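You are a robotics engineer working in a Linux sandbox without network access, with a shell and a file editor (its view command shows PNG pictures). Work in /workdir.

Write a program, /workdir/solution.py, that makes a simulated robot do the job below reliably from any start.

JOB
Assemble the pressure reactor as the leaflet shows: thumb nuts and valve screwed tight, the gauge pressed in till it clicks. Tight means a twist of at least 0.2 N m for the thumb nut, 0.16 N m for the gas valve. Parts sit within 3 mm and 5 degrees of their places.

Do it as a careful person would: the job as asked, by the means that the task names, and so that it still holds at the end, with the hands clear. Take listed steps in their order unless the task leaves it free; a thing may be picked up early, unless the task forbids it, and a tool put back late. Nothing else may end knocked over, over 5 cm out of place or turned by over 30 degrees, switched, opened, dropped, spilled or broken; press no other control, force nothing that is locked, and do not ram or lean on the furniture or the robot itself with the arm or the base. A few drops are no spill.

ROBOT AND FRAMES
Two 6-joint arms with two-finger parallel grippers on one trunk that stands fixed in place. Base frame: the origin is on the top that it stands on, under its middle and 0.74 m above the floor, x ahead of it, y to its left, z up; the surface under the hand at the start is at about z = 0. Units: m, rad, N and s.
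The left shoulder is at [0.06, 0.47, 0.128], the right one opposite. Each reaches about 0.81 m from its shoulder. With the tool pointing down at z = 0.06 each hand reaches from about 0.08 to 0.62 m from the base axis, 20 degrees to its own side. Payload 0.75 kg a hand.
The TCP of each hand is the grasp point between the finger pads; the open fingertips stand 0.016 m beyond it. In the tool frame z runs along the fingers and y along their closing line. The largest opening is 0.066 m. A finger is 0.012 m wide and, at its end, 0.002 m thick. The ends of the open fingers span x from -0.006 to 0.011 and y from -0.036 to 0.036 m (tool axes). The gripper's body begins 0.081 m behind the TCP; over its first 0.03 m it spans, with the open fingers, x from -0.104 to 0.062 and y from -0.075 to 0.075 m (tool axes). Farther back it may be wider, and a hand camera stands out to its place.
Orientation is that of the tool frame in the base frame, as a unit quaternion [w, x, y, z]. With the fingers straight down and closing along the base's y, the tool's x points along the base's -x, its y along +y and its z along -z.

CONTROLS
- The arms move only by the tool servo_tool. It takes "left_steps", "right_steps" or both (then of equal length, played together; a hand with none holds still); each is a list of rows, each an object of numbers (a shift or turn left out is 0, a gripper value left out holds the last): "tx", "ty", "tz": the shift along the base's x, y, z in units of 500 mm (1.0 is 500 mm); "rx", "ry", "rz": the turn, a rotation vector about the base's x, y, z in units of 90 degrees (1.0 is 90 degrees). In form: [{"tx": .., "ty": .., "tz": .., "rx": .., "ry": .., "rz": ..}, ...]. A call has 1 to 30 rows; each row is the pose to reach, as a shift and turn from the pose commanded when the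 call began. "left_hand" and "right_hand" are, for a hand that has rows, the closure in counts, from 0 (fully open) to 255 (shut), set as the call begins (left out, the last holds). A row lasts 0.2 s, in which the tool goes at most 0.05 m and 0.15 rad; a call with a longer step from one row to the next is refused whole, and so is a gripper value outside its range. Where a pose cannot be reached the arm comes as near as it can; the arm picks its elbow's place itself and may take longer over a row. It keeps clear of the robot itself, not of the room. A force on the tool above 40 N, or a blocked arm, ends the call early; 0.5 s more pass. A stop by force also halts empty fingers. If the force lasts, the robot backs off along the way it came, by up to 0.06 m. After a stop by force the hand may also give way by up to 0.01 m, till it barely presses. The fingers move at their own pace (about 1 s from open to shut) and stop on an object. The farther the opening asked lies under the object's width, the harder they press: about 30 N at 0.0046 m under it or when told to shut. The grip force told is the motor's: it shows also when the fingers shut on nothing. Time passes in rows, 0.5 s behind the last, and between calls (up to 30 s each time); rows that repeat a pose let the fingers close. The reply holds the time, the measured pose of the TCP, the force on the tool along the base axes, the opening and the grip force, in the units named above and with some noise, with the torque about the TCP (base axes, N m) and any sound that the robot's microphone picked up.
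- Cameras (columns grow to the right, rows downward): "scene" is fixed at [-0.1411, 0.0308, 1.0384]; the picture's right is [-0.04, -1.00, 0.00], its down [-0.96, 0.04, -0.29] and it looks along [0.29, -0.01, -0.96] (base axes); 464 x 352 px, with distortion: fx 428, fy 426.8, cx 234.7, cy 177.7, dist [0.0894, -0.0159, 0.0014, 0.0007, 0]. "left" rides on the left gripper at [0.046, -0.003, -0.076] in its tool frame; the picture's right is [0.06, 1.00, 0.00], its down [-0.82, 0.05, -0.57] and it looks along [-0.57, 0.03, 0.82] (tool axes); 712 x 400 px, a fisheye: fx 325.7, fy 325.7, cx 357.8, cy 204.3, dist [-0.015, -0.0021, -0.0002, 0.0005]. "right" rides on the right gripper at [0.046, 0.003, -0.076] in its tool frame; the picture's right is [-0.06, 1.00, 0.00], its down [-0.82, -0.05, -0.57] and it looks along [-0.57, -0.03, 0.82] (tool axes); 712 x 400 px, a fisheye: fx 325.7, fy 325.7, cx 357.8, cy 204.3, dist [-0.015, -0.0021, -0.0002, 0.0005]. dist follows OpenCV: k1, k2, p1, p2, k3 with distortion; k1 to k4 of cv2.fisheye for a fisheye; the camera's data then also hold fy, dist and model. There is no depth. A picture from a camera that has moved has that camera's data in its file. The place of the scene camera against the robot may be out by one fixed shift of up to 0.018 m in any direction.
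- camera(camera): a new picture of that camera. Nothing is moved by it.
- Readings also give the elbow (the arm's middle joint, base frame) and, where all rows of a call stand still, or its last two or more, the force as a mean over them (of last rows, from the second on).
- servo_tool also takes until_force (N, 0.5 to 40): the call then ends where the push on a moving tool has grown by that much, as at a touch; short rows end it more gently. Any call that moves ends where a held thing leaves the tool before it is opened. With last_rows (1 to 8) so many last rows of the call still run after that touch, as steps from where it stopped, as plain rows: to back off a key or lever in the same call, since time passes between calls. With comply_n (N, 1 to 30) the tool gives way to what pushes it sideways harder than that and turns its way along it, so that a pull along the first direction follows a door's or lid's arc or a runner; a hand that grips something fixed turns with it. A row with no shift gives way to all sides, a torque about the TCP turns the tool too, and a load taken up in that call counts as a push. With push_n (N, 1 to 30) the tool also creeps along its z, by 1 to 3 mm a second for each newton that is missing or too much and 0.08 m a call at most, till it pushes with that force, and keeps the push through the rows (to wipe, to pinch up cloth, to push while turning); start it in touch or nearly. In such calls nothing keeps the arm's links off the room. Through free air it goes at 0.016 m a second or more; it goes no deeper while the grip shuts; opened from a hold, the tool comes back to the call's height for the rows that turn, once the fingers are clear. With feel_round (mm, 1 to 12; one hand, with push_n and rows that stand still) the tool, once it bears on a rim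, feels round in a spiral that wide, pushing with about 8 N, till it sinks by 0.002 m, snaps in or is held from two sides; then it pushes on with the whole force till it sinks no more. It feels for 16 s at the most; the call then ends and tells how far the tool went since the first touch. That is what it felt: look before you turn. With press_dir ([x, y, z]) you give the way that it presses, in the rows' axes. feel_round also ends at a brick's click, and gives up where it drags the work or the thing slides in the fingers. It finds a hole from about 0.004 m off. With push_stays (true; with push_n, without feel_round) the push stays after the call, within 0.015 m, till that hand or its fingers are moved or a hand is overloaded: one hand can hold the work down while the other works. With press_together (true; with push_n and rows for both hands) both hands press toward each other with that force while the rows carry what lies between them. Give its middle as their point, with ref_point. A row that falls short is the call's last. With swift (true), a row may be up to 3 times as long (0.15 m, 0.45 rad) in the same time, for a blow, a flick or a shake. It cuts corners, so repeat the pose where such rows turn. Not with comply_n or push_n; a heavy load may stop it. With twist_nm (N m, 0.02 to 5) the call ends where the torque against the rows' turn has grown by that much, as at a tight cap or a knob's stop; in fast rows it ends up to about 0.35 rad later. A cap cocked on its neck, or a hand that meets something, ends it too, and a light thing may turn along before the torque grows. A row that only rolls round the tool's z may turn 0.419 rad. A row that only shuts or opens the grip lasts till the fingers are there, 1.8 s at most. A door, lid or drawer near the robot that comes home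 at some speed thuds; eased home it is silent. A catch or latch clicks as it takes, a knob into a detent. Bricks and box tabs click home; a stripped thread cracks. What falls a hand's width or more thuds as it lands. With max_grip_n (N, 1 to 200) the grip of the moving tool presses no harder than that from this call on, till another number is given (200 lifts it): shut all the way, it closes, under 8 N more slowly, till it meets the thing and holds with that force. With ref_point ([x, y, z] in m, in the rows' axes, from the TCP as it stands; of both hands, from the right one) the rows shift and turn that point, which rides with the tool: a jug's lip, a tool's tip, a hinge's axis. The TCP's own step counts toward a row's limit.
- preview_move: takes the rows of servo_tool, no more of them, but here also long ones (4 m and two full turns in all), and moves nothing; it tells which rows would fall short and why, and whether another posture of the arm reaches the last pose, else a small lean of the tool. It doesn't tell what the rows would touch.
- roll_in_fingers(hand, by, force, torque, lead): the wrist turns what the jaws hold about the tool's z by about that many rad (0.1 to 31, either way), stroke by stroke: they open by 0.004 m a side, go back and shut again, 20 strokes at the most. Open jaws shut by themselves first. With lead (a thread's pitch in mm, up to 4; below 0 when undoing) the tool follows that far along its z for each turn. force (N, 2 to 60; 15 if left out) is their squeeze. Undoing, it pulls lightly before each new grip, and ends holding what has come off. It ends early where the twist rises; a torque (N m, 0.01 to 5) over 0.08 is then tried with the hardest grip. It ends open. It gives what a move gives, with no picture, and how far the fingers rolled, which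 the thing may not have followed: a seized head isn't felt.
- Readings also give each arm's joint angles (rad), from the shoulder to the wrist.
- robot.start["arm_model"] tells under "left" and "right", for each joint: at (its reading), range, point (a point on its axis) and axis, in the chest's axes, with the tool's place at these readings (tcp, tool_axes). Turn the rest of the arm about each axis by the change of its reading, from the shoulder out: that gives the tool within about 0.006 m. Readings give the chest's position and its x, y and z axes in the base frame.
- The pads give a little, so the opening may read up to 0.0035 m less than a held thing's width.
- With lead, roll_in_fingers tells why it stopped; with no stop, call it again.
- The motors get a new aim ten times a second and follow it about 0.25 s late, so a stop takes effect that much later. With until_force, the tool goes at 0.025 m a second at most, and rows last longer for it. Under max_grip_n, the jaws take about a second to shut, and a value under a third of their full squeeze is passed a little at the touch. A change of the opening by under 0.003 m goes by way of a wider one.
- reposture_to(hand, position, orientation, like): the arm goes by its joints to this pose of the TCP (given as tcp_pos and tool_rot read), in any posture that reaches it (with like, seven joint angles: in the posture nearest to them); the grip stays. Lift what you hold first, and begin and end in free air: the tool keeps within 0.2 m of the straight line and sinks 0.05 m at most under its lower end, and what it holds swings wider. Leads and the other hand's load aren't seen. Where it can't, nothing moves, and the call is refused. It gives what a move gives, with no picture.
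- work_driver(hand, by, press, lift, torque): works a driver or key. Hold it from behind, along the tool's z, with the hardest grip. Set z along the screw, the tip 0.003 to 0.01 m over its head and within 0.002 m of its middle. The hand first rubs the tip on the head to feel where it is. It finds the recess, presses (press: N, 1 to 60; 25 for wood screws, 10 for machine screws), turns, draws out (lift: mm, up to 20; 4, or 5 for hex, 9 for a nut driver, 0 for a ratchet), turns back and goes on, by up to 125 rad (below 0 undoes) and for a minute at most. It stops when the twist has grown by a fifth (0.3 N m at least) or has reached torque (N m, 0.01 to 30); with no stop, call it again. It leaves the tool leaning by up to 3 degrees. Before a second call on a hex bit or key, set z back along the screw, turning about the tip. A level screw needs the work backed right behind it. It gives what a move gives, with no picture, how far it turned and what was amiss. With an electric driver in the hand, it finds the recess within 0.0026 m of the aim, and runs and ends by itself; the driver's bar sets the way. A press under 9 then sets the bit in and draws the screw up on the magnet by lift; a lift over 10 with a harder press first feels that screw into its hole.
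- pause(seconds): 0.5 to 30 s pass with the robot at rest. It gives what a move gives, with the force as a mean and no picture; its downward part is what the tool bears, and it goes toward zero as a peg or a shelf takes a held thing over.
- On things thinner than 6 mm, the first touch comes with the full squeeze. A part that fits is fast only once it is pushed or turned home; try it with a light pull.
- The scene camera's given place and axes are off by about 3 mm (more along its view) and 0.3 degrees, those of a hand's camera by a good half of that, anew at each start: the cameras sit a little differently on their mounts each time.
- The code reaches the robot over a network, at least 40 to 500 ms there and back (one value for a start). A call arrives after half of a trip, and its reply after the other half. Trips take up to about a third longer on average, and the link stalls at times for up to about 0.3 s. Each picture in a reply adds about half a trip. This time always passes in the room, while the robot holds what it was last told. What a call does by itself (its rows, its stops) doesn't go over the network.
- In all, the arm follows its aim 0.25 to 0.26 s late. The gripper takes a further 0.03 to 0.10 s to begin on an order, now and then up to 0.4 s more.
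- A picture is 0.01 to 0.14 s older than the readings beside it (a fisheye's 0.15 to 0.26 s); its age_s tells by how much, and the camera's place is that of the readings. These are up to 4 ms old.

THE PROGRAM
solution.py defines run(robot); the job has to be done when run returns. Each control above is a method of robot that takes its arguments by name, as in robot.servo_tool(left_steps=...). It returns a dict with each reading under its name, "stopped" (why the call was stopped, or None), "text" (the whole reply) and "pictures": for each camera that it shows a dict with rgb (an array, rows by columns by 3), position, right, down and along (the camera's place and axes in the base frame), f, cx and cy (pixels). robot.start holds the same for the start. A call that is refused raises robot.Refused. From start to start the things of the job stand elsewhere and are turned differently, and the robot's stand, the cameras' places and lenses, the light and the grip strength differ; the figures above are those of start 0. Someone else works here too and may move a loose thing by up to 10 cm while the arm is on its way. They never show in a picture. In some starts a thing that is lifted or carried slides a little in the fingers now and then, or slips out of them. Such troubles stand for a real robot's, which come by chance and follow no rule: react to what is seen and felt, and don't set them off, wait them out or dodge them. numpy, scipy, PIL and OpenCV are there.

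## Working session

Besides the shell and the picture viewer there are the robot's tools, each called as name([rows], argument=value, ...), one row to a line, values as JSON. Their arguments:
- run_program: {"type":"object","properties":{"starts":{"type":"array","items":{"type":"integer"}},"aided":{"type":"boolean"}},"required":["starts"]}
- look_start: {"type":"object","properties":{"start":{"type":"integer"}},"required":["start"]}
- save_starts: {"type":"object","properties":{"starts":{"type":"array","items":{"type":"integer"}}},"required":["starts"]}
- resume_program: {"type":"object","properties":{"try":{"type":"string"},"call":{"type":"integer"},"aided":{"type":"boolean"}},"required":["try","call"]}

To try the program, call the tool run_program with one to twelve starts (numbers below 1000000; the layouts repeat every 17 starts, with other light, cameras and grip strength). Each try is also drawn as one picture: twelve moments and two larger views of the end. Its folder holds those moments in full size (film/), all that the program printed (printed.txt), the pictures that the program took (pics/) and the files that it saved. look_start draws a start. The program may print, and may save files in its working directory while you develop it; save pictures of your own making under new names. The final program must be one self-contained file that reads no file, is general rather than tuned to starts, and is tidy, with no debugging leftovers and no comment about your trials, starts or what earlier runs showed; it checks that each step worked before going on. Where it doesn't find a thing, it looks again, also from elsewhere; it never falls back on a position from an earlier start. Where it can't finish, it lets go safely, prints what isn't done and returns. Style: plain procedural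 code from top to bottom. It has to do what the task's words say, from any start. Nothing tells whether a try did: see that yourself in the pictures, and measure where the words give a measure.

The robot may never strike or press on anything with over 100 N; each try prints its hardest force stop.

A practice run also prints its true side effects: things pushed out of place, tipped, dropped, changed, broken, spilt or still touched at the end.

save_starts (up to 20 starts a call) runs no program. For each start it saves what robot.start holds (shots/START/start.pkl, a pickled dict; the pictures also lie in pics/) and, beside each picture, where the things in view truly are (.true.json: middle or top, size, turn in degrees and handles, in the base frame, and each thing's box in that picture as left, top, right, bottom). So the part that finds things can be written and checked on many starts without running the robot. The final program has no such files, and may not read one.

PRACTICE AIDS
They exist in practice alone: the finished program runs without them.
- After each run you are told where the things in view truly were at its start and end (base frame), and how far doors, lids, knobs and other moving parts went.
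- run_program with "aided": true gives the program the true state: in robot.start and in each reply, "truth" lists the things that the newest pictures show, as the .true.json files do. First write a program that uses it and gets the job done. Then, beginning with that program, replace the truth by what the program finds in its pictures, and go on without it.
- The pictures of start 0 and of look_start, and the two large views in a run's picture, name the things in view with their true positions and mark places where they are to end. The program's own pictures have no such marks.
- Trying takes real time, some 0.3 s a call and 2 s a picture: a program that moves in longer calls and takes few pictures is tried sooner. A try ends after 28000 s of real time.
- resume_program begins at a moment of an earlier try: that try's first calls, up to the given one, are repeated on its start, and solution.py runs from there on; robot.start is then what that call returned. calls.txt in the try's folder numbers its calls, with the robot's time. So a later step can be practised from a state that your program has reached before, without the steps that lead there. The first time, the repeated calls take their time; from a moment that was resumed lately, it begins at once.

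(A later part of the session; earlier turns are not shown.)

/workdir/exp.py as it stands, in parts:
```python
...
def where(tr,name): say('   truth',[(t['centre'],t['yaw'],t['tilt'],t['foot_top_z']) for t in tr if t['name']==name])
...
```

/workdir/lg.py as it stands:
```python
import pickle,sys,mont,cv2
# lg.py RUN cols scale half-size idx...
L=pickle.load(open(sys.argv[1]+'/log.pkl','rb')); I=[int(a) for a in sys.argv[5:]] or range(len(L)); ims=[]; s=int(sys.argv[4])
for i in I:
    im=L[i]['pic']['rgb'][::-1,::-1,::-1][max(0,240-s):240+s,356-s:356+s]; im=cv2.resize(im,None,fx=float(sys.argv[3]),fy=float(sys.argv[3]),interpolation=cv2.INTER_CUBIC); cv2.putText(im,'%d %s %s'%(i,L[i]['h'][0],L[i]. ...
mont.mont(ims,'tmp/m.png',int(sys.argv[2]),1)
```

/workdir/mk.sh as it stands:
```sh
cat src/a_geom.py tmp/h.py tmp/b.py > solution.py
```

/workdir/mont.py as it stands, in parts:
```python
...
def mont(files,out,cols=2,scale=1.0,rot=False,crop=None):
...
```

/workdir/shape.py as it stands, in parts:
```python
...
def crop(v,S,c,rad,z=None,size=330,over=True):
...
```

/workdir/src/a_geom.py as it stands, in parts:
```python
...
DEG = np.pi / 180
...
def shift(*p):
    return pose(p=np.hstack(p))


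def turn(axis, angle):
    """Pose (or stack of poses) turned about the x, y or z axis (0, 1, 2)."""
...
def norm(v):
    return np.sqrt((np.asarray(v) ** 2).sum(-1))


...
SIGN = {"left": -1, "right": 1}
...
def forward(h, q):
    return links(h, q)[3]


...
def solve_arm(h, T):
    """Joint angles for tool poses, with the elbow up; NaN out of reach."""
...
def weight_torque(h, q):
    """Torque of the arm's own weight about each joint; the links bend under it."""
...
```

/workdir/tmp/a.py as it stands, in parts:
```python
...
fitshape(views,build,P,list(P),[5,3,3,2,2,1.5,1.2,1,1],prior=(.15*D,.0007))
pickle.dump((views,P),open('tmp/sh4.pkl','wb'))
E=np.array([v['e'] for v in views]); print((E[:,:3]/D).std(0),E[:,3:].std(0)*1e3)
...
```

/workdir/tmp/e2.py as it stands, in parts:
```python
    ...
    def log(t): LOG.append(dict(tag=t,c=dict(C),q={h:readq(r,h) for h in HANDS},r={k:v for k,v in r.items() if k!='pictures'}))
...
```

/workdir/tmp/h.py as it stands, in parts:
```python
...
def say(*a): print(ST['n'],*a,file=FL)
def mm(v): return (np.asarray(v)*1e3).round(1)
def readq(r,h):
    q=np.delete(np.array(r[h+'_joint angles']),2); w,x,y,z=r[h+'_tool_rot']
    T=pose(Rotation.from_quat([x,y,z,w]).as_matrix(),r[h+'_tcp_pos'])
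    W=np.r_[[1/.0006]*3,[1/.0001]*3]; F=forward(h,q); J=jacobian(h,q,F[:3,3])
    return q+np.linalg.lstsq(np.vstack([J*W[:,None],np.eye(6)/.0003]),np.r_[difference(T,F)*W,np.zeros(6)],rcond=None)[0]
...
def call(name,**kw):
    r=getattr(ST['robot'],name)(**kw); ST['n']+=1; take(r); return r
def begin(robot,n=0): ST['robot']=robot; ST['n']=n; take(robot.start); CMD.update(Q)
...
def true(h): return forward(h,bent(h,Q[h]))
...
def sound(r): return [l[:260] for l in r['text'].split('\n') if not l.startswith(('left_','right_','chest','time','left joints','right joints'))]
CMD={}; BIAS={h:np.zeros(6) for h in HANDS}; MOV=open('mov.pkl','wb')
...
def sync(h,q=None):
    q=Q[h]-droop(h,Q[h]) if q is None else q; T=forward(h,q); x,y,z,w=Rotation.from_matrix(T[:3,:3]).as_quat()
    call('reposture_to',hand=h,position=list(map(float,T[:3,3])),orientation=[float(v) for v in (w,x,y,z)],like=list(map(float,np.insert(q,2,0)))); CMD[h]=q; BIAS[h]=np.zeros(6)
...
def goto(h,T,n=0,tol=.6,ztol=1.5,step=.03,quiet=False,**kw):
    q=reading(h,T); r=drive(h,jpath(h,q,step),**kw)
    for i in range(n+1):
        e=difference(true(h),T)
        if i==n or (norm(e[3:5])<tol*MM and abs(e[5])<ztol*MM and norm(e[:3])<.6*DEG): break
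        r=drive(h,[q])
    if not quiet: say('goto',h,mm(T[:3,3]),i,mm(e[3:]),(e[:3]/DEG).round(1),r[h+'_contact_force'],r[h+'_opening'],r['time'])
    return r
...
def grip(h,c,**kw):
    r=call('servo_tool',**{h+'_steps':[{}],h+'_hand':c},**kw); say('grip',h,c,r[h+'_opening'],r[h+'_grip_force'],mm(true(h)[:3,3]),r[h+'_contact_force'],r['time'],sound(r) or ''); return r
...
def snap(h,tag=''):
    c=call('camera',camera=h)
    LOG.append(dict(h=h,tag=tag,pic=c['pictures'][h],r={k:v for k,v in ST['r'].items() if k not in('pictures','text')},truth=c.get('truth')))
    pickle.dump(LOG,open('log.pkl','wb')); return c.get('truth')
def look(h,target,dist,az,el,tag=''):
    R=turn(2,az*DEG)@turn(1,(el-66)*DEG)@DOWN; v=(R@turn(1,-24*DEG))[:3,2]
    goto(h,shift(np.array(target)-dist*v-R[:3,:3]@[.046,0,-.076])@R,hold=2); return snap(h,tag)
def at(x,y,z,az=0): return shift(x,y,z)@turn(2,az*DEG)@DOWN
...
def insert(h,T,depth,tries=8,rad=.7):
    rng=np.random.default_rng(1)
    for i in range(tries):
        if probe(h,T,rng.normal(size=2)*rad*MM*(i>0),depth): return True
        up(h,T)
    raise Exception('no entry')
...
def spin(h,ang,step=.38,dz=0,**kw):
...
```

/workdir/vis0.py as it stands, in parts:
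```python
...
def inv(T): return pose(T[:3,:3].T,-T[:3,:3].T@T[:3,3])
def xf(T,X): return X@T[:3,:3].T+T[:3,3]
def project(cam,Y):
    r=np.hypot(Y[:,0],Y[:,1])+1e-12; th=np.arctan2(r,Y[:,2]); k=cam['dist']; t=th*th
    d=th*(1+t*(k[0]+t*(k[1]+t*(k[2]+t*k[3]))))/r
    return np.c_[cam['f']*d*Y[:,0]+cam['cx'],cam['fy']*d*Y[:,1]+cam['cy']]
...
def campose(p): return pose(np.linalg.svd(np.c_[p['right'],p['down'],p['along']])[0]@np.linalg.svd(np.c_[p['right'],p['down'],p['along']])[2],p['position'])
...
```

```bash
cd /workdir; cat > tmp/b.py <<'EOF'
def rolled(h,x,y,z,roll):
    T=at(x,y,z); return T@turn(2,SIGN[h]*(roll-solve_arm(h,T)[5]))
def tr(r,name='thumb nut'):
    t=min([t for t in r['truth'] if t['name']==name],key=lambda t:norm(np.array(t['centre'])-true('left')[:3,3])); return t['centre'],t['yaw'],t['tilt'],t['foot_top_z']
def run(robot):
    begin(robot,456); h='left'; sync(h)
    T=rolled(h,.2585,.119,.165,2.6)
    goto(h,shift(0,0,.022)@T); goto(h,T,n=3,tol=1,step=.01); snap(h)
    grip(h,255); spin(h,2); snap('right')
    for k in range(26):
        ax=forward(h,CMD[h])[:3,2]; CMD[h]=CMD[h]+SIGN[h]*.12*np.eye(6)[5]
        r=call('servo_tool',left_steps=[dict(zip(['rx','ry','rz'],map(float,ax*a/(np.pi/2)))) for a in(.06,.12)])
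        say(round(Q[h][5]/DEG,1),round((CMD[h]-Q[h])[5]/DEG,2),r[h+'_wrist_torque'],r[h+'_contact_force'],r[h+'_opening'],mm(true(h)[:3,3]),tr(r),tr(r,'reactor head')[2],sound(r) or '')
    snap('right'); snap(h)
EOF
sh mk.sh; sed -n 455,458p runs/026_start4/calls.txt | cut -c1-150
```

```text
455 537.3 s servo_tool
456 542.9 s servo_tool
457 548.6 s servo_tool
458 550.1 s servo_tool
```

resume_program(try="026_start4", call=456, aided=true)

```text
start 4: the program ran to its end; ended at 587 s after 36 calls; force stops 0; side effects: pr nut0 is still touched; picture: runs/027_start4/film.png
truly, at the start (base frame, m): white liner middle [0.379, 0.097, 0.046], turned -11.0 degrees; liner lid middle [0.057, 0.295, 0.008], turned 80.0 degrees; red gasket middle [0.165, 0.272, 0.029], turned -84.0 degrees; reactor head middle [0.275, 0.284, 0.041], turned -84.0 degrees; thumb nut middle [0.187, -0.017, 0.016], turned -78.0 degrees; thumb nut middle [0.1, -0.01, 0.016], turned 83.0 degrees; thumb nut middle [0.344, -0.221, 0.016], turned -156.0 degrees; thumb nut middle [0.2, -0.084, 0.028], turned -131.0 degrees; gas valve middle [0.36, 0.028, 0.03], turned -113.0 degrees; pressure gauge middle [0.159, 0.083, 0.038], turned -10.0 degrees; parts board middle [0.265, -0.11, 0.012], turned -90.0 degrees; parts board middle [0.23, 0.279, 0.016], turned -84.0 degrees; leaflet middle [0.522, 0.004, 0.133], turned -90.0 degrees; yellow sample tube middle [0.257, -0.415, 0.101], turned -90.0 degrees; green sample tube middle [0.309, -0.415, 0.101], turned -90.0 degrees; red sample tube middle [0.361, -0.415, 0.101], turned -90.0 degrees
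truly, at the end (base frame, m): red gasket middle [0.285, 0.089, 0.115], turned -78.0 degrees; reactor head middle [0.283, 0.091, 0.141], turned -90.0 degrees; thumb nut middle [0.256, 0.119, 0.142], turned -167.0 degrees; thumb nut middle [0.1, -0.01, 0.016], turned 83.0 degrees; thumb nut middle [0.344, -0.221, 0.016], turned -156.0 degrees; thumb nut middle [0.2, -0.084, 0.028], turned -131.0 degrees; gas valve middle [0.36, 0.028, 0.03], turned -113.0 degrees; pressure gauge middle [0.159, 0.083, 0.038], turned -10.0 degrees; parts board middle [0.265, -0.11, 0.012], turned -90.0 degrees; parts board middle [0.229, 0.284, 0.016], turned -86.0 degrees; leaflet middle [0.522, 0.004, 0.133], turned -90.0 degrees
```

```bash
cd /workdir; cat runs/027_start4/log.txt | cut -c1-260;  python3 lg.py runs/027_start4 4 1.8 90
```

```text
459 goto left [258.5 119.  187. ] 0 [ 0.2 -1.   1.2] [-0.1 -0.2 -0.1] [0.5, -0.8, 0.2] 0.0365 551.2
460 goto left [258.5 119.  165. ] 0 [-0.4 -0.7 -0.3] [-0.2  0.1  0.2] [0.6, -0.7, 1.3] 0.0365 552.5
462 grip left 255 0.0251 23.1 [258.8 118.9 164.3] [0.8, -1.6, 6.7] 554.0 
463 spin 2 [-0.1 -0.1 -0.1] [  -0.     0.     0.     0.1   -0.  -114. ] [258.6 118.8 164.2] [0.2, -1.4, 0.0] [-0.02, 0.11, 0.05] 0.0246 2.2 
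465 30.0 -0.14 [-0.12, -0.11, 0.04] [-0.3, -0.2, -6.5] 0.0246 [258.7 118.8 164.1] ([0.256, 0.119, 0.143], -1.0, 0, [0.127, 0.158]) 0 
466 23.3 -0.3 [-0.05, 0.06, 0.02] [0.2, -0.5, -2.7] 0.0246 [258.6 118.9 164.1] ([0.256, 0.119, 0.143], -8.0, 0, [0.127, 0.158]) 0 
467 16.4 -0.25 [-0.12, 0.01, -0.01] [1.2, -3.9, -3.8] 0.0246 [258.6 118.9 164.1] ([0.256, 0.119, 0.143], -15.0, 0, [0.127, 0.158]) 0 
468 9.3 -0.04 [-0.1, -0.1, 0.02] [-0.8, -0.9, -6.0] 0.0246 [258.7 118.8 164.1] ([0.256, 0.119, 0.142], -22.0, 0, [0.127, 0.158]) 0 
469 2.6 -0.21 [0.15, -0.05, 0.01] [0.8, -3.2, 0.6] 0.0246 [258.7 118.8 164.1] ([0.256, 0.119, 0.142], -28.0, 0, [0.127, 0.158]) 0 
470 -4.2 -0.32 [-0.02, -0.19, 0.04] [-0.2, -1.0, -4.3] 0.0246 [258.7 118.9 164. ] ([0.256, 0.119, 0.142], -35.0, 0, [0.127, 0.158]) 0 
471 -10.7 -0.63 [0.1, -0.08, 0.08] [-0.3, -3.7, 0.1] 0.0246 [258.9 118.9 164.1] ([0.256, 0.119, 0.142], -42.0, 0, [0.127, 0.158]) 0 
472 -17.7 -0.55 [-0.09, -0.14, 0.09] [-0.5, -1.1, -3.2] 0.0246 [258.7 118.8 164. ] ([0.256, 0.119, 0.142], -49.0, 0, [0.127, 0.158]) 0 
473 -24.5 -0.61 [0.11, 0.04, 0.09] [0.5, -2.9, 1.7] 0.0246 [258.8 118.9 164. ] ([0.256, 0.119, 0.142], -55.0, 0, [0.127, 0.158]) 0 
474 -31.3 -0.69 [0.1, 0.19, 0.08] [1.5, -2.5, 5.5] 0.0246 [258.5 118.9 163.8] ([0.256, 0.119, 0.142], -62.0, 0, [0.127, 0.158]) 1 
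475 -38.3 -0.58 [-0.04, -0.09, 0.13] [0.1, -0.8, -3.8] 0.0246 [258.5 119.  163.7] ([0.256, 0.119, 0.142], -69.0, 0, [0.127, 0.158]) 1 
476 -45.1 -0.63 [-0.05, -0.11, 0.14] [-1.9, -0.8, -3.3] 0.0246 [258.5 118.8 163.8] ([0.256, 0.119, 0.142], -76.0, 0, [0.127, 0.158]) 1 
477 -51.9 -0.7 [-0.12, -0.06, 0.13] [0.2, -1.5, -7.3] 0.0246 [258.6 118.8 163.8] ([0.256, 0.119, 0.142], -83.0, 0, [0.127, 0.158]) 2 
478 -58.6 -0.88 [-0.03, 0.03, 0.16] [1.2, -3.4, -0.4] 0.0246 [258.6 118.8 163.8] ([0.256, 0.119, 0.142], -89.0, 0, [0.127, 0.158]) 2 
479 -65.7 -0.66 [0.13, 0.1, 0.13] [0.2, -2.2, -0.7] 0.0246 [258.7 118.9 163.8] ([0.256, 0.119, 0.142], -96.0, 0, [0.127, 0.158]) 2 
480 -72.6 -0.66 [0.14, 0.14, 0.12] [0.8, -3.0, -0.8] 0.0246 [258.7 118.9 163.7] ([0.256, 0.119, 0.142], -103.0, 0, [0.127, 0.158]) 2 
481 -79.4 -0.71 [0.1, 0.01, 0.14] [0.9, -2.9, -0.3] 0.0246 [258.7 119.1 163.6] ([0.256, 0.119, 0.142], -110.0, 0, [0.127, 0.158]) 3 
482 -86.2 -0.84 [-0.05, 0.01, 0.12] [0.1, 0.3, -3.9] 0.0246 [258.6 119.  163.6] ([0.256, 0.119, 0.142], -117.0, 0, [0.127, 0.158]) 3 
483 -92.8 -1.06 [-0.11, -0.08, 0.21] [-0.7, -0.2, -6.5] 0.0246 [258.9 119.  163.8] ([0.256, 0.119, 0.142], -123.0, 0, [0.127, 0.158]) 3 
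484 -99.6 -1.15 [-0.07, -0.02, 0.19] [0.7, -2.4, -3.4] 0.0246 [258.9 118.9 163.6] ([0.256, 0.119, 0.142], -128.0, 0, [0.127, 0.158]) 3 
485 -106.4 -1.22 [-0.06, -0.07, 0.28] [0.5, -1.8, -3.9] 0.0246 [259.  119.  163.6] ([0.256, 0.119, 0.142], -135.0, 0, [0.127, 0.158]) 4 
486 -113.5 -1.0 [-0.08, -0.04, 0.27] [-0.2, -0.2, -4.7] 0.0246 [259.  119.  163.6] ([0.256, 0.119, 0.142], -141.0, 0, [0.127, 0.158]) 4 
487 -120.4 -1.0 [0.15, 0.04, 0.21] [-0.2, -1.4, -1.5] 0.0246 [258.9 118.9 163.5] ([0.256, 0.119, 0.142], -148.0, 0, [0.127, 0.158]) 4 
488 -127.3 -0.95 [0.19, 0.01, 0.22] [-0.9, -2.5, 1.6] 0.0246 [258.9 118.9 163.6] ([0.256, 0.119, 0.142], -155.0, 0, [0.127, 0.158]) 4 
489 -133.9 -1.24 [-0.15, -0.07, 0.2] [-0.2, -1.5, -7.1] 0.0246 [258.9 118.9 163.5] ([0.256, 0.119, 0.142], -161.0, 0, [0.126, 0.158]) 5 
490 -140.5 -1.52 [0.05, -0.01, 0.25] [-0.5, -1.8, -2.3] 0.025 [258.9 118.8 163.5] ([0.256, 0.119, 0.142], -166.0, 0, [0.126, 0.158]) 5 
```

```bash
cd /workdir
cat > tmp/b.py <<'EOF'
def run(robot):
    begin(robot,456); h='left'; sync(h); sync('right')
    goto(h,shift(0,0,.06)@true(h)); goto(h,at(.2,.3,.28))
    h='right'; goto(h,shift(0,0,.12)@true(h))
    V=np.array([.36,.028,.03]); G=np.array([.159,.083,.04])
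    for az,el in((20,50),(60,35),(100,35),(100,70)): 
        look(h,V,.15,az,el,'valve'); goto(h,shift(0,0,.04)@true(h))
    goto(h,shift(0,0,.1)@true(h))
    for az,el in((120,70),(120,30),(80,30),(40,35)): 
        look(h,G,.16,az,el,'gauge'); goto(h,shift(0,0,.04)@true(h))
EOF
sh mk.sh
```

```text
(no output)
```

resume_program(try="026_start4", call=456, aided=true)

```text
start 4: the program crashed; ended at 566 s after 14 calls; force stops 1, the hardest at 58 N; side effects: none; picture: runs/028_start4/film.png
truly, at the start (base frame, m): white liner middle [0.379, 0.097, 0.046], turned -11.0 degrees; liner lid middle [0.057, 0.295, 0.008], turned 80.0 degrees; red gasket middle [0.165, 0.272, 0.029], turned -84.0 degrees; reactor head middle [0.275, 0.284, 0.041], turned -84.0 degrees; thumb nut middle [0.187, -0.017, 0.016], turned -78.0 degrees; thumb nut middle [0.1, -0.01, 0.016], turned 83.0 degrees; thumb nut middle [0.344, -0.221, 0.016], turned -156.0 degrees; thumb nut middle [0.2, -0.084, 0.028], turned -131.0 degrees; gas valve middle [0.36, 0.028, 0.03], turned -113.0 degrees; pressure gauge middle [0.159, 0.083, 0.038], turned -10.0 degrees; parts board middle [0.265, -0.11, 0.012], turned -90.0 degrees; parts board middle [0.23, 0.279, 0.016], turned -84.0 degrees; leaflet middle [0.522, 0.004, 0.133], turned -90.0 degrees; yellow sample tube middle [0.257, -0.415, 0.101], turned -90.0 degrees; green sample tube middle [0.309, -0.415, 0.101], turned -90.0 degrees; red sample tube middle [0.361, -0.415, 0.101], turned -90.0 degrees
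truly, at the end (base frame, m): reactor head middle [0.285, 0.091, 0.139], turned -90.0 degrees; thumb nut middle [0.256, 0.119, 0.143], turned 119.0 degrees; thumb nut middle [0.1, -0.01, 0.016], turned 83.0 degrees; thumb nut middle [0.344, -0.221, 0.016], turned -156.0 degrees; thumb nut middle [0.2, -0.084, 0.028], turned -131.0 degrees; gas valve middle [0.36, 0.028, 0.03], turned -113.0 degrees; pressure gauge middle [0.159, 0.083, 0.038], turned -10.0 degrees; leaflet middle [0.522, 0.004, 0.133], turned -90.0 degrees; parts board middle [0.265, -0.11, 0.012], turned -90.0 degrees; parts board middle [0.229, 0.284, 0.016], turned -86.0 degrees
Traceback (most recent call last):
  File "solution.py", line 269, in run
    look(h,V,.15,az,el,'valve'); goto(h,shift(0,0,.04)@true(h))
    ~~~~^^^^^^^^^^^^^^^^^^^^^^^
  File "solution.py", line 217, in look
    goto(h,shift(np.array(target)-dist*v-R[:3,:3]@[.046,0,-.076])@R,hold=2); return snap(h,tag)
    ~~~~^^^^^^^^^^^^^^^^^^^^^^^^^^^^^^^^^^^^^^^^^^^^^^^^^^^^^^^^^^^^^^^^^^^
  File "solution.py", line 197, in goto
    q=reading(h,T); r=drive(h,jpath(h,q,step),**kw)
  File "solution.py", line 165, in reading
    t=solve_arm(h,T); assert np.isfinite(t).all(),(h,T); q=t
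                             ~~~~~~~~~~~~~~~~~~^^
AssertionError: ('right', array([[ 0.17322518, -0.98480775,  0.01211308,  0.36186091],
       [-0.98240881, -0.17364818, -0.06869672,  0.01744624],
       [ 0.06975647,  0.        , -0.99756405,  0.09193023],
       [ 0.        ,  0.        ,  0.        ,  1.        ]]))
```

```bash
cd /workdir; grep -i "text\|stop" runs/028_start4/log.txt | cut -c1-260;  python3 lg.py runs/028_start4 4 2.1 90
```

```text
462 TEXT ['stops so far: 1, the hardest at 58 N', 'stopped in row 17 (right hand): the force on the tool passed its limit at 58 N (the readings are from after the stop); the commanded pose is now the measured one']
464 TEXT ['stops so far: 1, the hardest at 58 N']
465 TEXT ['stops so far: 1, the hardest at 58 N']
467 TEXT ['stops so far: 1, the hardest at 58 N']
468 TEXT ['stops so far: 1, the hardest at 58 N']
470 TEXT ['stops so far: 1, the hardest at 58 N']
```

View /workdir/tmp/m.png

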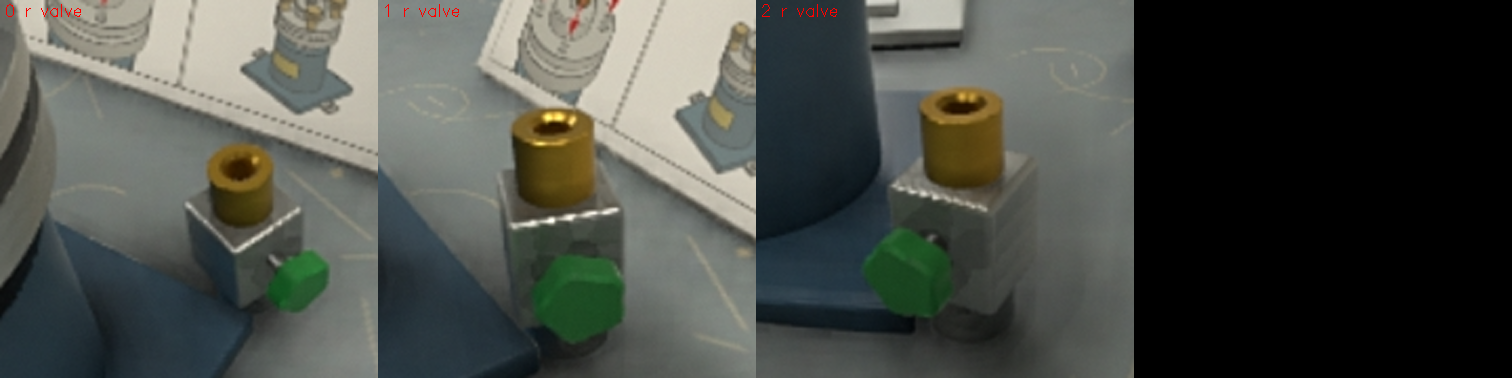

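```bash
cd /workdir; ls shots/0 shots/0/pics 2>/dev/null| head -20; python3 - <<'EOF'
import json,glob,collections,numpy as np
names=collections.Counter()
for s in range(17):
    seen={}
    for f in glob.glob('shots/%d/**/*.true.json'%s,recursive=True):
        d=json.load(open(f)); d=d if isinstance(d,list) else d.get('things',d)
        for t in d: seen[(t['name'],tuple(t.get('centre',t.get('middle'))))]=t
    for (n,c) in seen: names[n]+=1
    o=[]
    for (n,c),t in sorted(seen.items()):
        if n in('yellow sample tube','leaflet','gas valve','pressure gauge','tube holder'): o.append('%s %s y%d t%s'%(n.split()[-1][:5],np.round(c,3).tolist(),t['yaw'],t.get('tilt')))
    print(s,' | '.join(o))
    if s==0: print([t for k,t in seen.items() if k[0] in('leaflet','pressure gauge')])
print(names)
EOF
```

```text
shots/0:
pics
start.pkl

shots/0/pics:
000_left.json
000_left.png
000_left.true.json
000_right.json
000_right.png
000_right.true.json
000_scene.json
000_scene.png
000_scene.true.json
0 valve [0.119, -0.143, 0.03] y107 t0 | leafl [0.475, -0.202, 0.133] y-88 t0 | gauge [0.177, -0.368, 0.019] y-23 t65
[{'name': 'pressure gauge', 'centre': [0.177, -0.368, 0.019], 'size': [0.05, 0.022, 0.075], 'yaw': -23.0, 'tilt': 65, 'foot_top_z': [-0.018, 0.056]}, {'name': 'leaflet', 'centre': [0.475, -0.202, 0.133], 'size': [0.42, 0.193, 0.265], 'yaw': -88.0, 'tilt': 0, 'foot_top_z': [0.0, 0.265], 'box': [2, 76, 224, 363]}]
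1 valve [0.331, -0.211, 0.03] y162 t0 | leafl [0.505, -0.022, 0.133] y-91 t0 | gauge [0.193, -0.283, 0.038] y-22 t0 | tube [0.257, -0.515, 0.101] y-90 t0
2 valve [0.332, -0.201, 0.042] y20 t0 | leafl [0.521, -0.03, 0.133] y-91 t0 | gauge [0.25, 0.012, 0.038] y-17 t0 | tube [0.257, -0.415, 0.101] y-90 t0
3 valve [0.125, -0.211, 0.02] y146 t54 | leafl [0.584, -0.14, 0.133] y-90 t0 | gauge [0.385, -0.247, 0.038] y22 t0
4 valve [0.36, 0.028, 0.03] y-113 t0 | leafl [0.522, 0.004, 0.133] y-90 t0 | gauge [0.159, 0.083, 0.038] y-10 t0 | tube [0.257, -0.415, 0.101] y-90 t0
5 valve [0.358, -0.05, 0.03] y160 t0 | leafl [0.534, -0.09, 0.133] y-90 t0 | gauge [0.252, -0.187, 0.05] y-137 t0 | tube [0.257, -0.515, 0.101] y-90 t0
6 valve [0.129, -0.016, 0.03] y110 t0 | leafl [0.484, -0.14, 0.133] y-90 t0 | gauge [0.065, -0.209, 0.038] y-131 t0
7 valve [0.336, -0.392, 0.03] y-155 t0 | leafl [0.534, -0.14, 0.133] y-90 t0 | gauge [0.106, -0.255, 0.038] y-53 t0
8 valve [0.207, -0.179, 0.042] y-49 t0 | leafl [0.52, -0.027, 0.133] y-91 t0 | gauge [0.214, -0.301, 0.038] y171 t0 | tube [0.257, -0.515, 0.101] y-90 t0
9 valve [0.021, -0.249, 0.013] y103 t90 | leafl [0.534, -0.09, 0.133] y-90 t0 | gauge [0.228, -0.315, 0.038] y10 t0 | tube [0.257, -0.515, 0.101] y-90 t0
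10 valve [0.237, -0.179, 0.03] y-83 t0 | leafl [0.534, -0.14, 0.133] y-90 t0 | gauge [0.33, -0.361, 0.038] y98 t0
11 valve [0.237, -0.202, 0.042] y-73 t0 | leafl [0.473, -0.046, 0.133] y-90 t0 | gauge [0.077, -0.042, 0.038] y70 t0 | tube [0.207, -0.465, 0.101] y-90 t0
12 valve [0.046, -0.084, 0.03] y68 t0 | gauge [0.296, 0.129, 0.022] y125 t107 | holde [0.285, -0.515, 0.026] y-90 t0 | tube [0.207, -0.516, 0.101] y-90 t0
13 valve [0.176, -0.169, 0.042] y87 t0 | leafl [0.584, -0.14, 0.133] y-90 t0 | gauge [0.443, -0.138, 0.038] y-154 t0
14 valve [0.145, 0.031, 0.03] y-74 t0 | leafl [0.484, -0.14, 0.133] y-90 t0 | gauge [0.019, -0.338, 0.031] y152 t124
15 valve [0.17, -0.278, 0.03] y-141 t0 | leafl [0.555, -0.147, 0.133] y-89 t0 | gauge [0.274, 0.082, 0.011] y-96 t90 | tube [0.307, -0.515, 0.101] y-90 t0
16 valve [0.096, -0.053, 0.03] y-13 t0 | gauge [0.039, -0.243, 0.011] y-117 t90 | holde [0.285, -0.515, 0.026] y-90 t0 | tube [0.207, -0.517, 0.101] y-90 t2
Counter({'thumb nut': 68, 'parts board': 32, 'white liner': 17, 'liner lid': 17, 'red gasket': 17, 'reactor head': 17, 'gas valve': 17, 'pressure gauge': 17, 'leaflet': 15, 'green sample tube': 11, 'red sample tube': 10, 'yellow sample tube': 10, 'blue sample tube': 3, 'tube holder': 2})
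```

```bash
cd /workdir; cat mont.py; python3 - <<'EOF'
import cv2,mont
ims=[]
for s in range(16):
    im=cv2.imread('shots/%d/pics/000_%s.png'%(s,'right'))[::-1,::-1][:, 90:620].copy(); cv2.putText(im,str(s),(4,26),0,1,(0,0,255),2); ims.append(cv2.resize(im,None,fx=.75,fy=.75,interpolation=cv2.INTER_AREA))
mont.mont(ims,'tmp/m.png',4,1)
EOF
```

```text
import sys,cv2,numpy as np
def mont(files,out,cols=2,scale=1.0,rot=False,crop=None):
    ims=[]
    for f in files:
        im=cv2.imread(f) if isinstance(f,str) else f
        if crop: im=im[crop[1]:crop[3],crop[0]:crop[2]]
        if rot: im=im[::-1,::-1]
        im=cv2.resize(im,None,fx=scale,fy=scale,interpolation=cv2.INTER_CUBIC if scale>1 else cv2.INTER_AREA)
        if isinstance(f,str): cv2.putText(im,f.split('/')[-1][:-4],(4,14),0,0.45,(0,0,255),1)
        ims.append(im)
    h=max(i.shape[0] for i in ims); w=max(i.shape[1] for i in ims)
    ims=[cv2.copyMakeBorder(i,0,h-i.shape[0],0,w-i.shape[1],0) for i in ims]
    while len(ims)%cols: ims.append(ims[0]*0)
    cv2.imwrite(out,np.vstack([np.hstack(ims[i:i+cols]) for i in range(0,len(ims),cols)]))
if __name__=='__main__':
    import argparse
    a=argparse.ArgumentParser(); a.add_argument('f',nargs='+'); a.add_argument('-c',type=int,default=2); a.add_argument('-s',type=float,default=1); a.add_argument('-r',action='store_true'); a.add_argument('-o',default='/workdir/tmp/m.png'); a.add_argument('-k',type=int,nargs=4)
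    a=a.parse_args(); mont(a.f,a.o,a.c,a.s,a.r,a.k)
```

View /workdir/tmp/m.png

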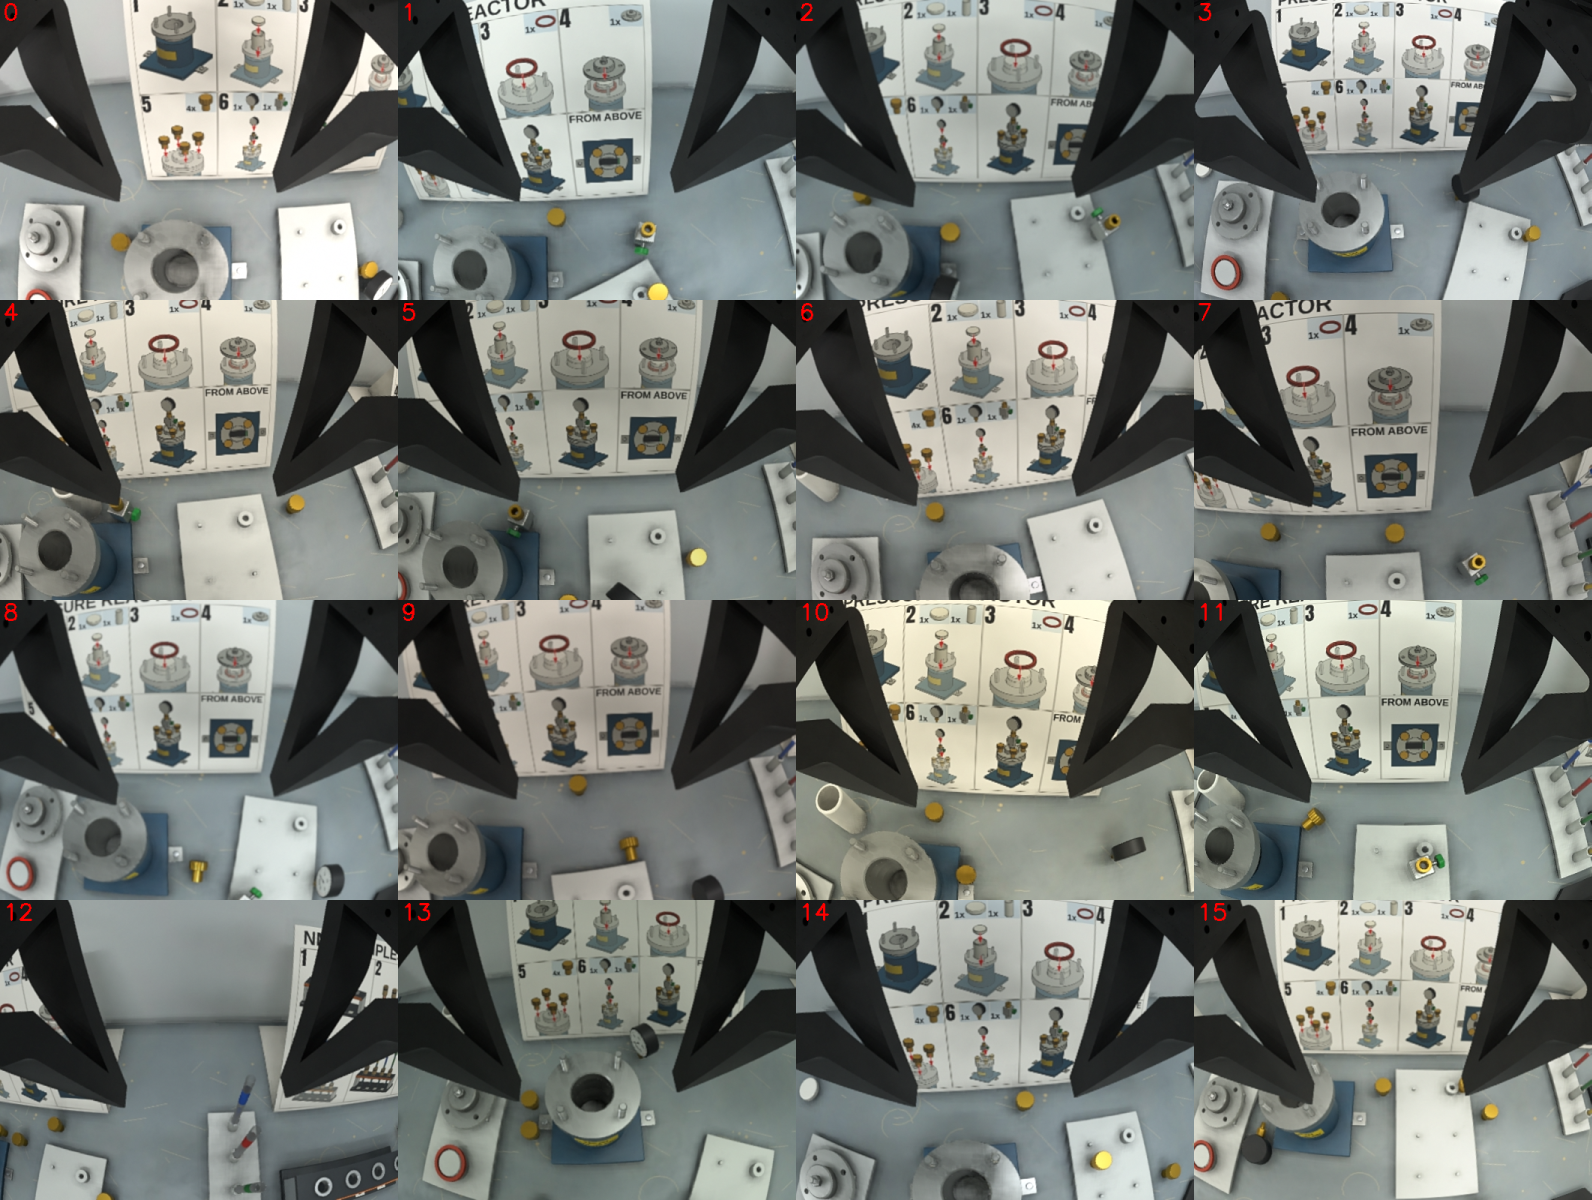

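```bash
cd /workdir; cat > tmp/carve.py <<'EOF'
import sys; sys.path.insert(0,'.')
from shape import *
import importlib.util
sp=importlib.util.spec_from_file_location('g','src/a_geom.py'); g=importlib.util.module_from_spec(sp); sp.loader.exec_module(g)
views,P=pickle.load(open('tmp/sh4.pkl','rb'))
OFF=dict(left=np.array([.15,.21,-2.99,-1.04,-.11,-2.29])*D,right=np.array([.03,.5,-.51,-.32,.44,3.09])*D)
SAG=dict(left=np.array([0,.05,.98,0,0,0])*D,right=np.array([0,-.02,-.04,0,0,0])*D)
def true(r,h):
    q=np.delete(np.array(r[h+'_joint angles']),2); return g.forward(h,q+OFF[h]+SAG[h]*g.weight_torque(h,q)),g.forward(h,q)
xs=np.arange(-.12,.1,.002); ys=np.arange(-.09,.09,.002); zs=np.arange(-.2,.03,.002)
G=np.stack(np.meshgrid(xs,ys,zs,indexing='ij'),-1).reshape(-1,3); miss=np.zeros(len(G)); seen=np.zeros(len(G)); n=0
for run in('020','022','026','027','018'):
  for e in pickle.load(open('runs/%s_start4/log.pkl'%run,'rb')):
    if e['h']!='right' or not .024<e['r']['left_opening']<.0255: continue
    Tt,Tr=true(e['r'],'right'); Tc=Tt@inv(Tr)@campose(e['pic']); Tl=true(e['r'],'left')[0]
    Y=xf(inv(Tc)@Tl,G); u=project(e['pic'],Y); ok=(u[:,0]>20)&(u[:,0]<690)&(u[:,1]>2)&(u[:,1]<397)
    im=cv2.erode(e['pic']['rgb'].max(2),np.ones((2,2),np.uint8)); v=im[np.clip(u[:,1].round().astype(int),0,399),np.clip(u[:,0].round().astype(int),0,711)]
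    miss+=ok&(v>85); seen+=ok; n+=1
print(n); V=((miss<=1)).reshape(len(xs),len(ys),len(zs)); S=(seen>=8).reshape(V.shape)
for k in range(len(zs)-1,-1,-3):
    m=V[:,:,k]&S[:,:,k]; c=m&(abs(xs)[:,None]<.05)&(abs(ys)[None]<.05)
    if c.any(): i,j=np.nonzero(m); print('z %.3f x %.3f %.3f y %.3f %.3f seen %.2f'%(zs[k],xs[i].min(),xs[i].max(),ys[j].min(),ys[j].max(),S[:,:,k].mean()))
ims=[]
for z in(.012,.004,-.006,-.02,-.035,-.05,-.062,-.072,-.085,-.1,-.12,-.14):
    k=abs(zs-z).argmin(); im=np.where(V[:,:,k],np.where(S[:,:,k],0,160),255).astype(np.uint8); im=cv2.cvtColor(cv2.resize(im,None,fx=3,fy=3,interpolation=0),cv2.COLOR_GRAY2BGR)
    for a in range(0,110,10): im[a*3+1,::4]=(0,0,255)
    for a in range(5,90,10): im[::4,a*3+1]=(0,0,255)
    cv2.putText(im,'z%.3f'%z,(4,14),0,.5,(255,0,0),1); ims.append(im)
mont.mont(ims,'tmp/m.png',6,1)
EOF
python3 tmp/carve.py
```

```text
36
z 0.016 x -0.004 0.008 y -0.010 0.010 seen 1.00
z 0.010 x -0.006 0.012 y -0.016 0.016 seen 1.00
z 0.004 x -0.006 0.014 y -0.022 0.020 seen 1.00
z -0.002 x -0.006 0.010 y -0.026 0.026 seen 1.00
z -0.008 x -0.008 0.012 y -0.024 0.026 seen 1.00
z -0.014 x -0.010 0.014 y -0.028 0.028 seen 1.00
z -0.020 x -0.012 0.016 y -0.030 0.034 seen 1.00
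z -0.026 x -0.014 0.018 y -0.032 0.034 seen 1.00
z -0.032 x -0.018 0.018 y -0.036 0.040 seen 1.00
z -0.038 x -0.018 0.022 y -0.038 0.040 seen 1.00
z -0.044 x -0.020 0.028 y -0.040 0.042 seen 1.00
z -0.050 x -0.022 0.030 y -0.040 0.042 seen 1.00
z -0.056 x -0.024 0.028 y -0.042 0.044 seen 1.00
z -0.062 x -0.022 0.034 y -0.042 0.042 seen 1.00
z -0.068 x -0.024 0.028 y -0.056 0.060 seen 1.00
z -0.074 x -0.024 0.050 y -0.072 0.072 seen 1.00
z -0.080 x -0.032 0.056 y -0.074 0.074 seen 1.00
z -0.086 x -0.034 0.058 y -0.074 0.074 seen 1.00
z -0.092 x -0.094 0.046 y -0.072 0.074 seen 1.00
z -0.098 x -0.102 0.030 y -0.072 0.072 seen 1.00
z -0.104 x -0.104 0.026 y -0.070 0.068 seen 1.00
z -0.110 x -0.108 0.028 y -0.056 0.054 seen 1.00
z -0.116 x -0.110 0.024 y -0.048 0.060 seen 1.00
z -0.122 x -0.112 0.034 y -0.038 0.038 seen 1.00
z -0.128 x -0.112 0.020 y -0.028 0.048 seen 1.00
z -0.134 x -0.112 0.030 y -0.028 0.060 seen 1.00
z -0.140 x -0.114 0.032 y -0.028 0.060 seen 1.00
z -0.146 x -0.114 0.034 y -0.030 0.058 seen 1.00
z -0.152 x -0.114 0.036 y -0.036 0.088 seen 1.00
z -0.158 x -0.116 0.036 y -0.038 0.088 seen 1.00
z -0.164 x -0.116 0.034 y -0.034 0.088 seen 1.00
z -0.170 x -0.116 0.032 y -0.032 0.088 seen 1.00
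z -0.176 x -0.118 0.030 y -0.030 0.088 seen 1.00
z -0.182 x -0.118 0.030 y -0.034 0.088 seen 1.00
z -0.188 x -0.114 0.030 y -0.040 0.088 seen 1.00
z -0.194 x -0.054 0.028 y -0.054 0.088 seen 1.00
z -0.200 x -0.060 0.036 y -0.060 0.088 seen 1.00
```

View /workdir/tmp/m.png

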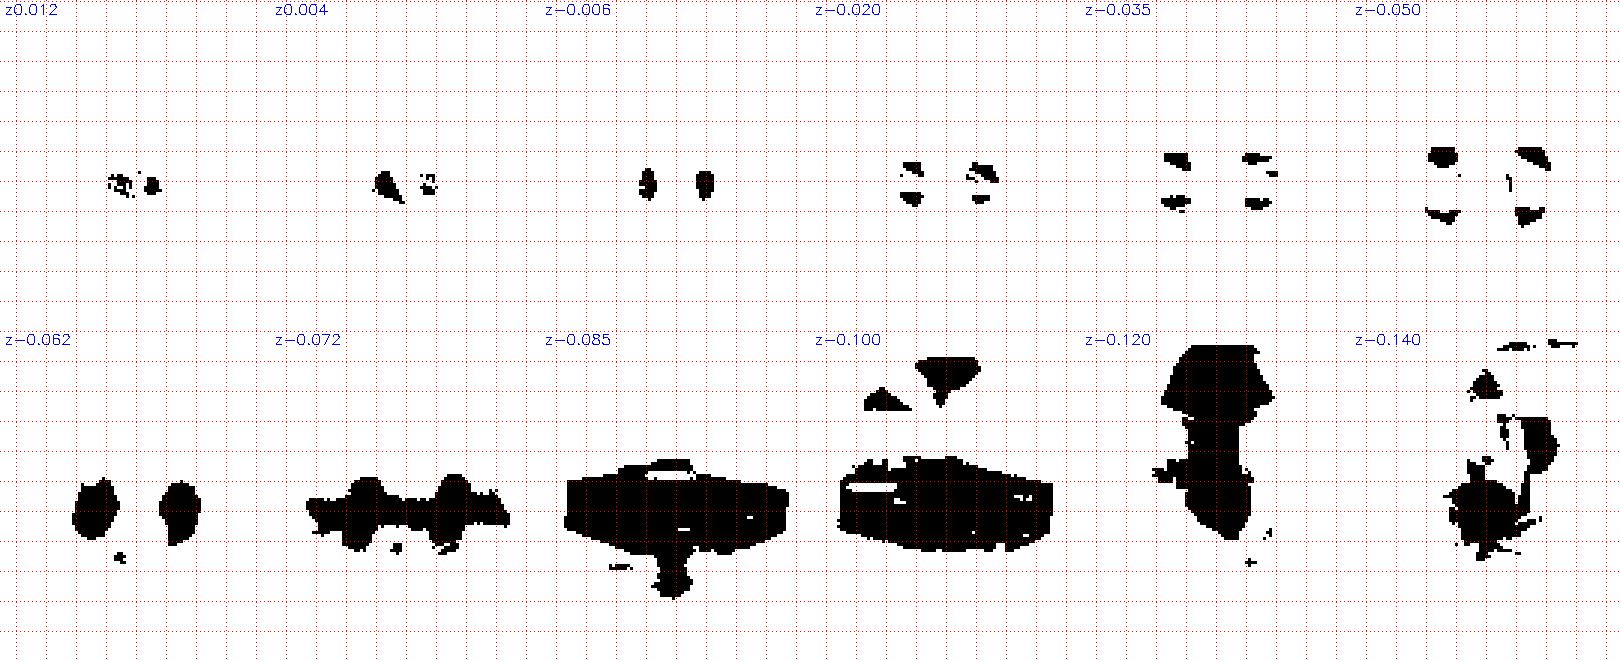

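```bash
cd /workdir; cat > tmp/v.py <<'EOF'
import sys; sys.path.insert(0,'.')
from shape import *
ims=[]
L=pickle.load(open('runs/020_start4/log.pkl','rb')); L=[e for e in L if e['h']=='right']
import numpy as np
from scipy.spatial.transform import Rotation as Ro
def ang(e):
    w,x,y,z=e['r']['left_tool_rot']; a=Ro.from_quat([x,y,z,w]).as_matrix()[:,1]; d=np.array(e['r']['left_tcp_pos'])-e['pic']['position']; return abs(a@d)/np.linalg.norm(d)
L.sort(key=ang)
for e in L[:2]:
    im=e['pic']['rgb'][::-1,::-1,::-1][125:275,250:400]; im=(255*(im/255.)**.6).astype(np.uint8); ims.append(cv2.resize(im,(520,520),interpolation=cv2.INTER_CUBIC)); print(ang(e),e['r']['left_opening'])
views,P=pickle.load(open('tmp/sh4.pkl','rb')); G=np.array([.159,.083,.038]); c=[]
for v in views:
    Y=xf(inv(v['T']),G[None]); u=project(v['pic'],Y)[0]
    if 230<u[0]<480 and 50<u[1]<350 or (100<u[0]<600 and 50<u[1]<110): c.append((np.linalg.norm(Y),len(c),v))
c.sort()
for d,_,v in c[:4]: ims.append(crop(v,[],G,.05,size=520,over=False)[::-1,::-1]); print(d)
mont.mont(ims,'tmp/m.png',3,1)
EOF
python3 tmp/v.py
```

```text
0.3184353641781402 0.0246
0.3224336270198923 0.0249
0.24642928035639391
0.2558516950977425
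0.27632410202638047
0.2803517869600731
```

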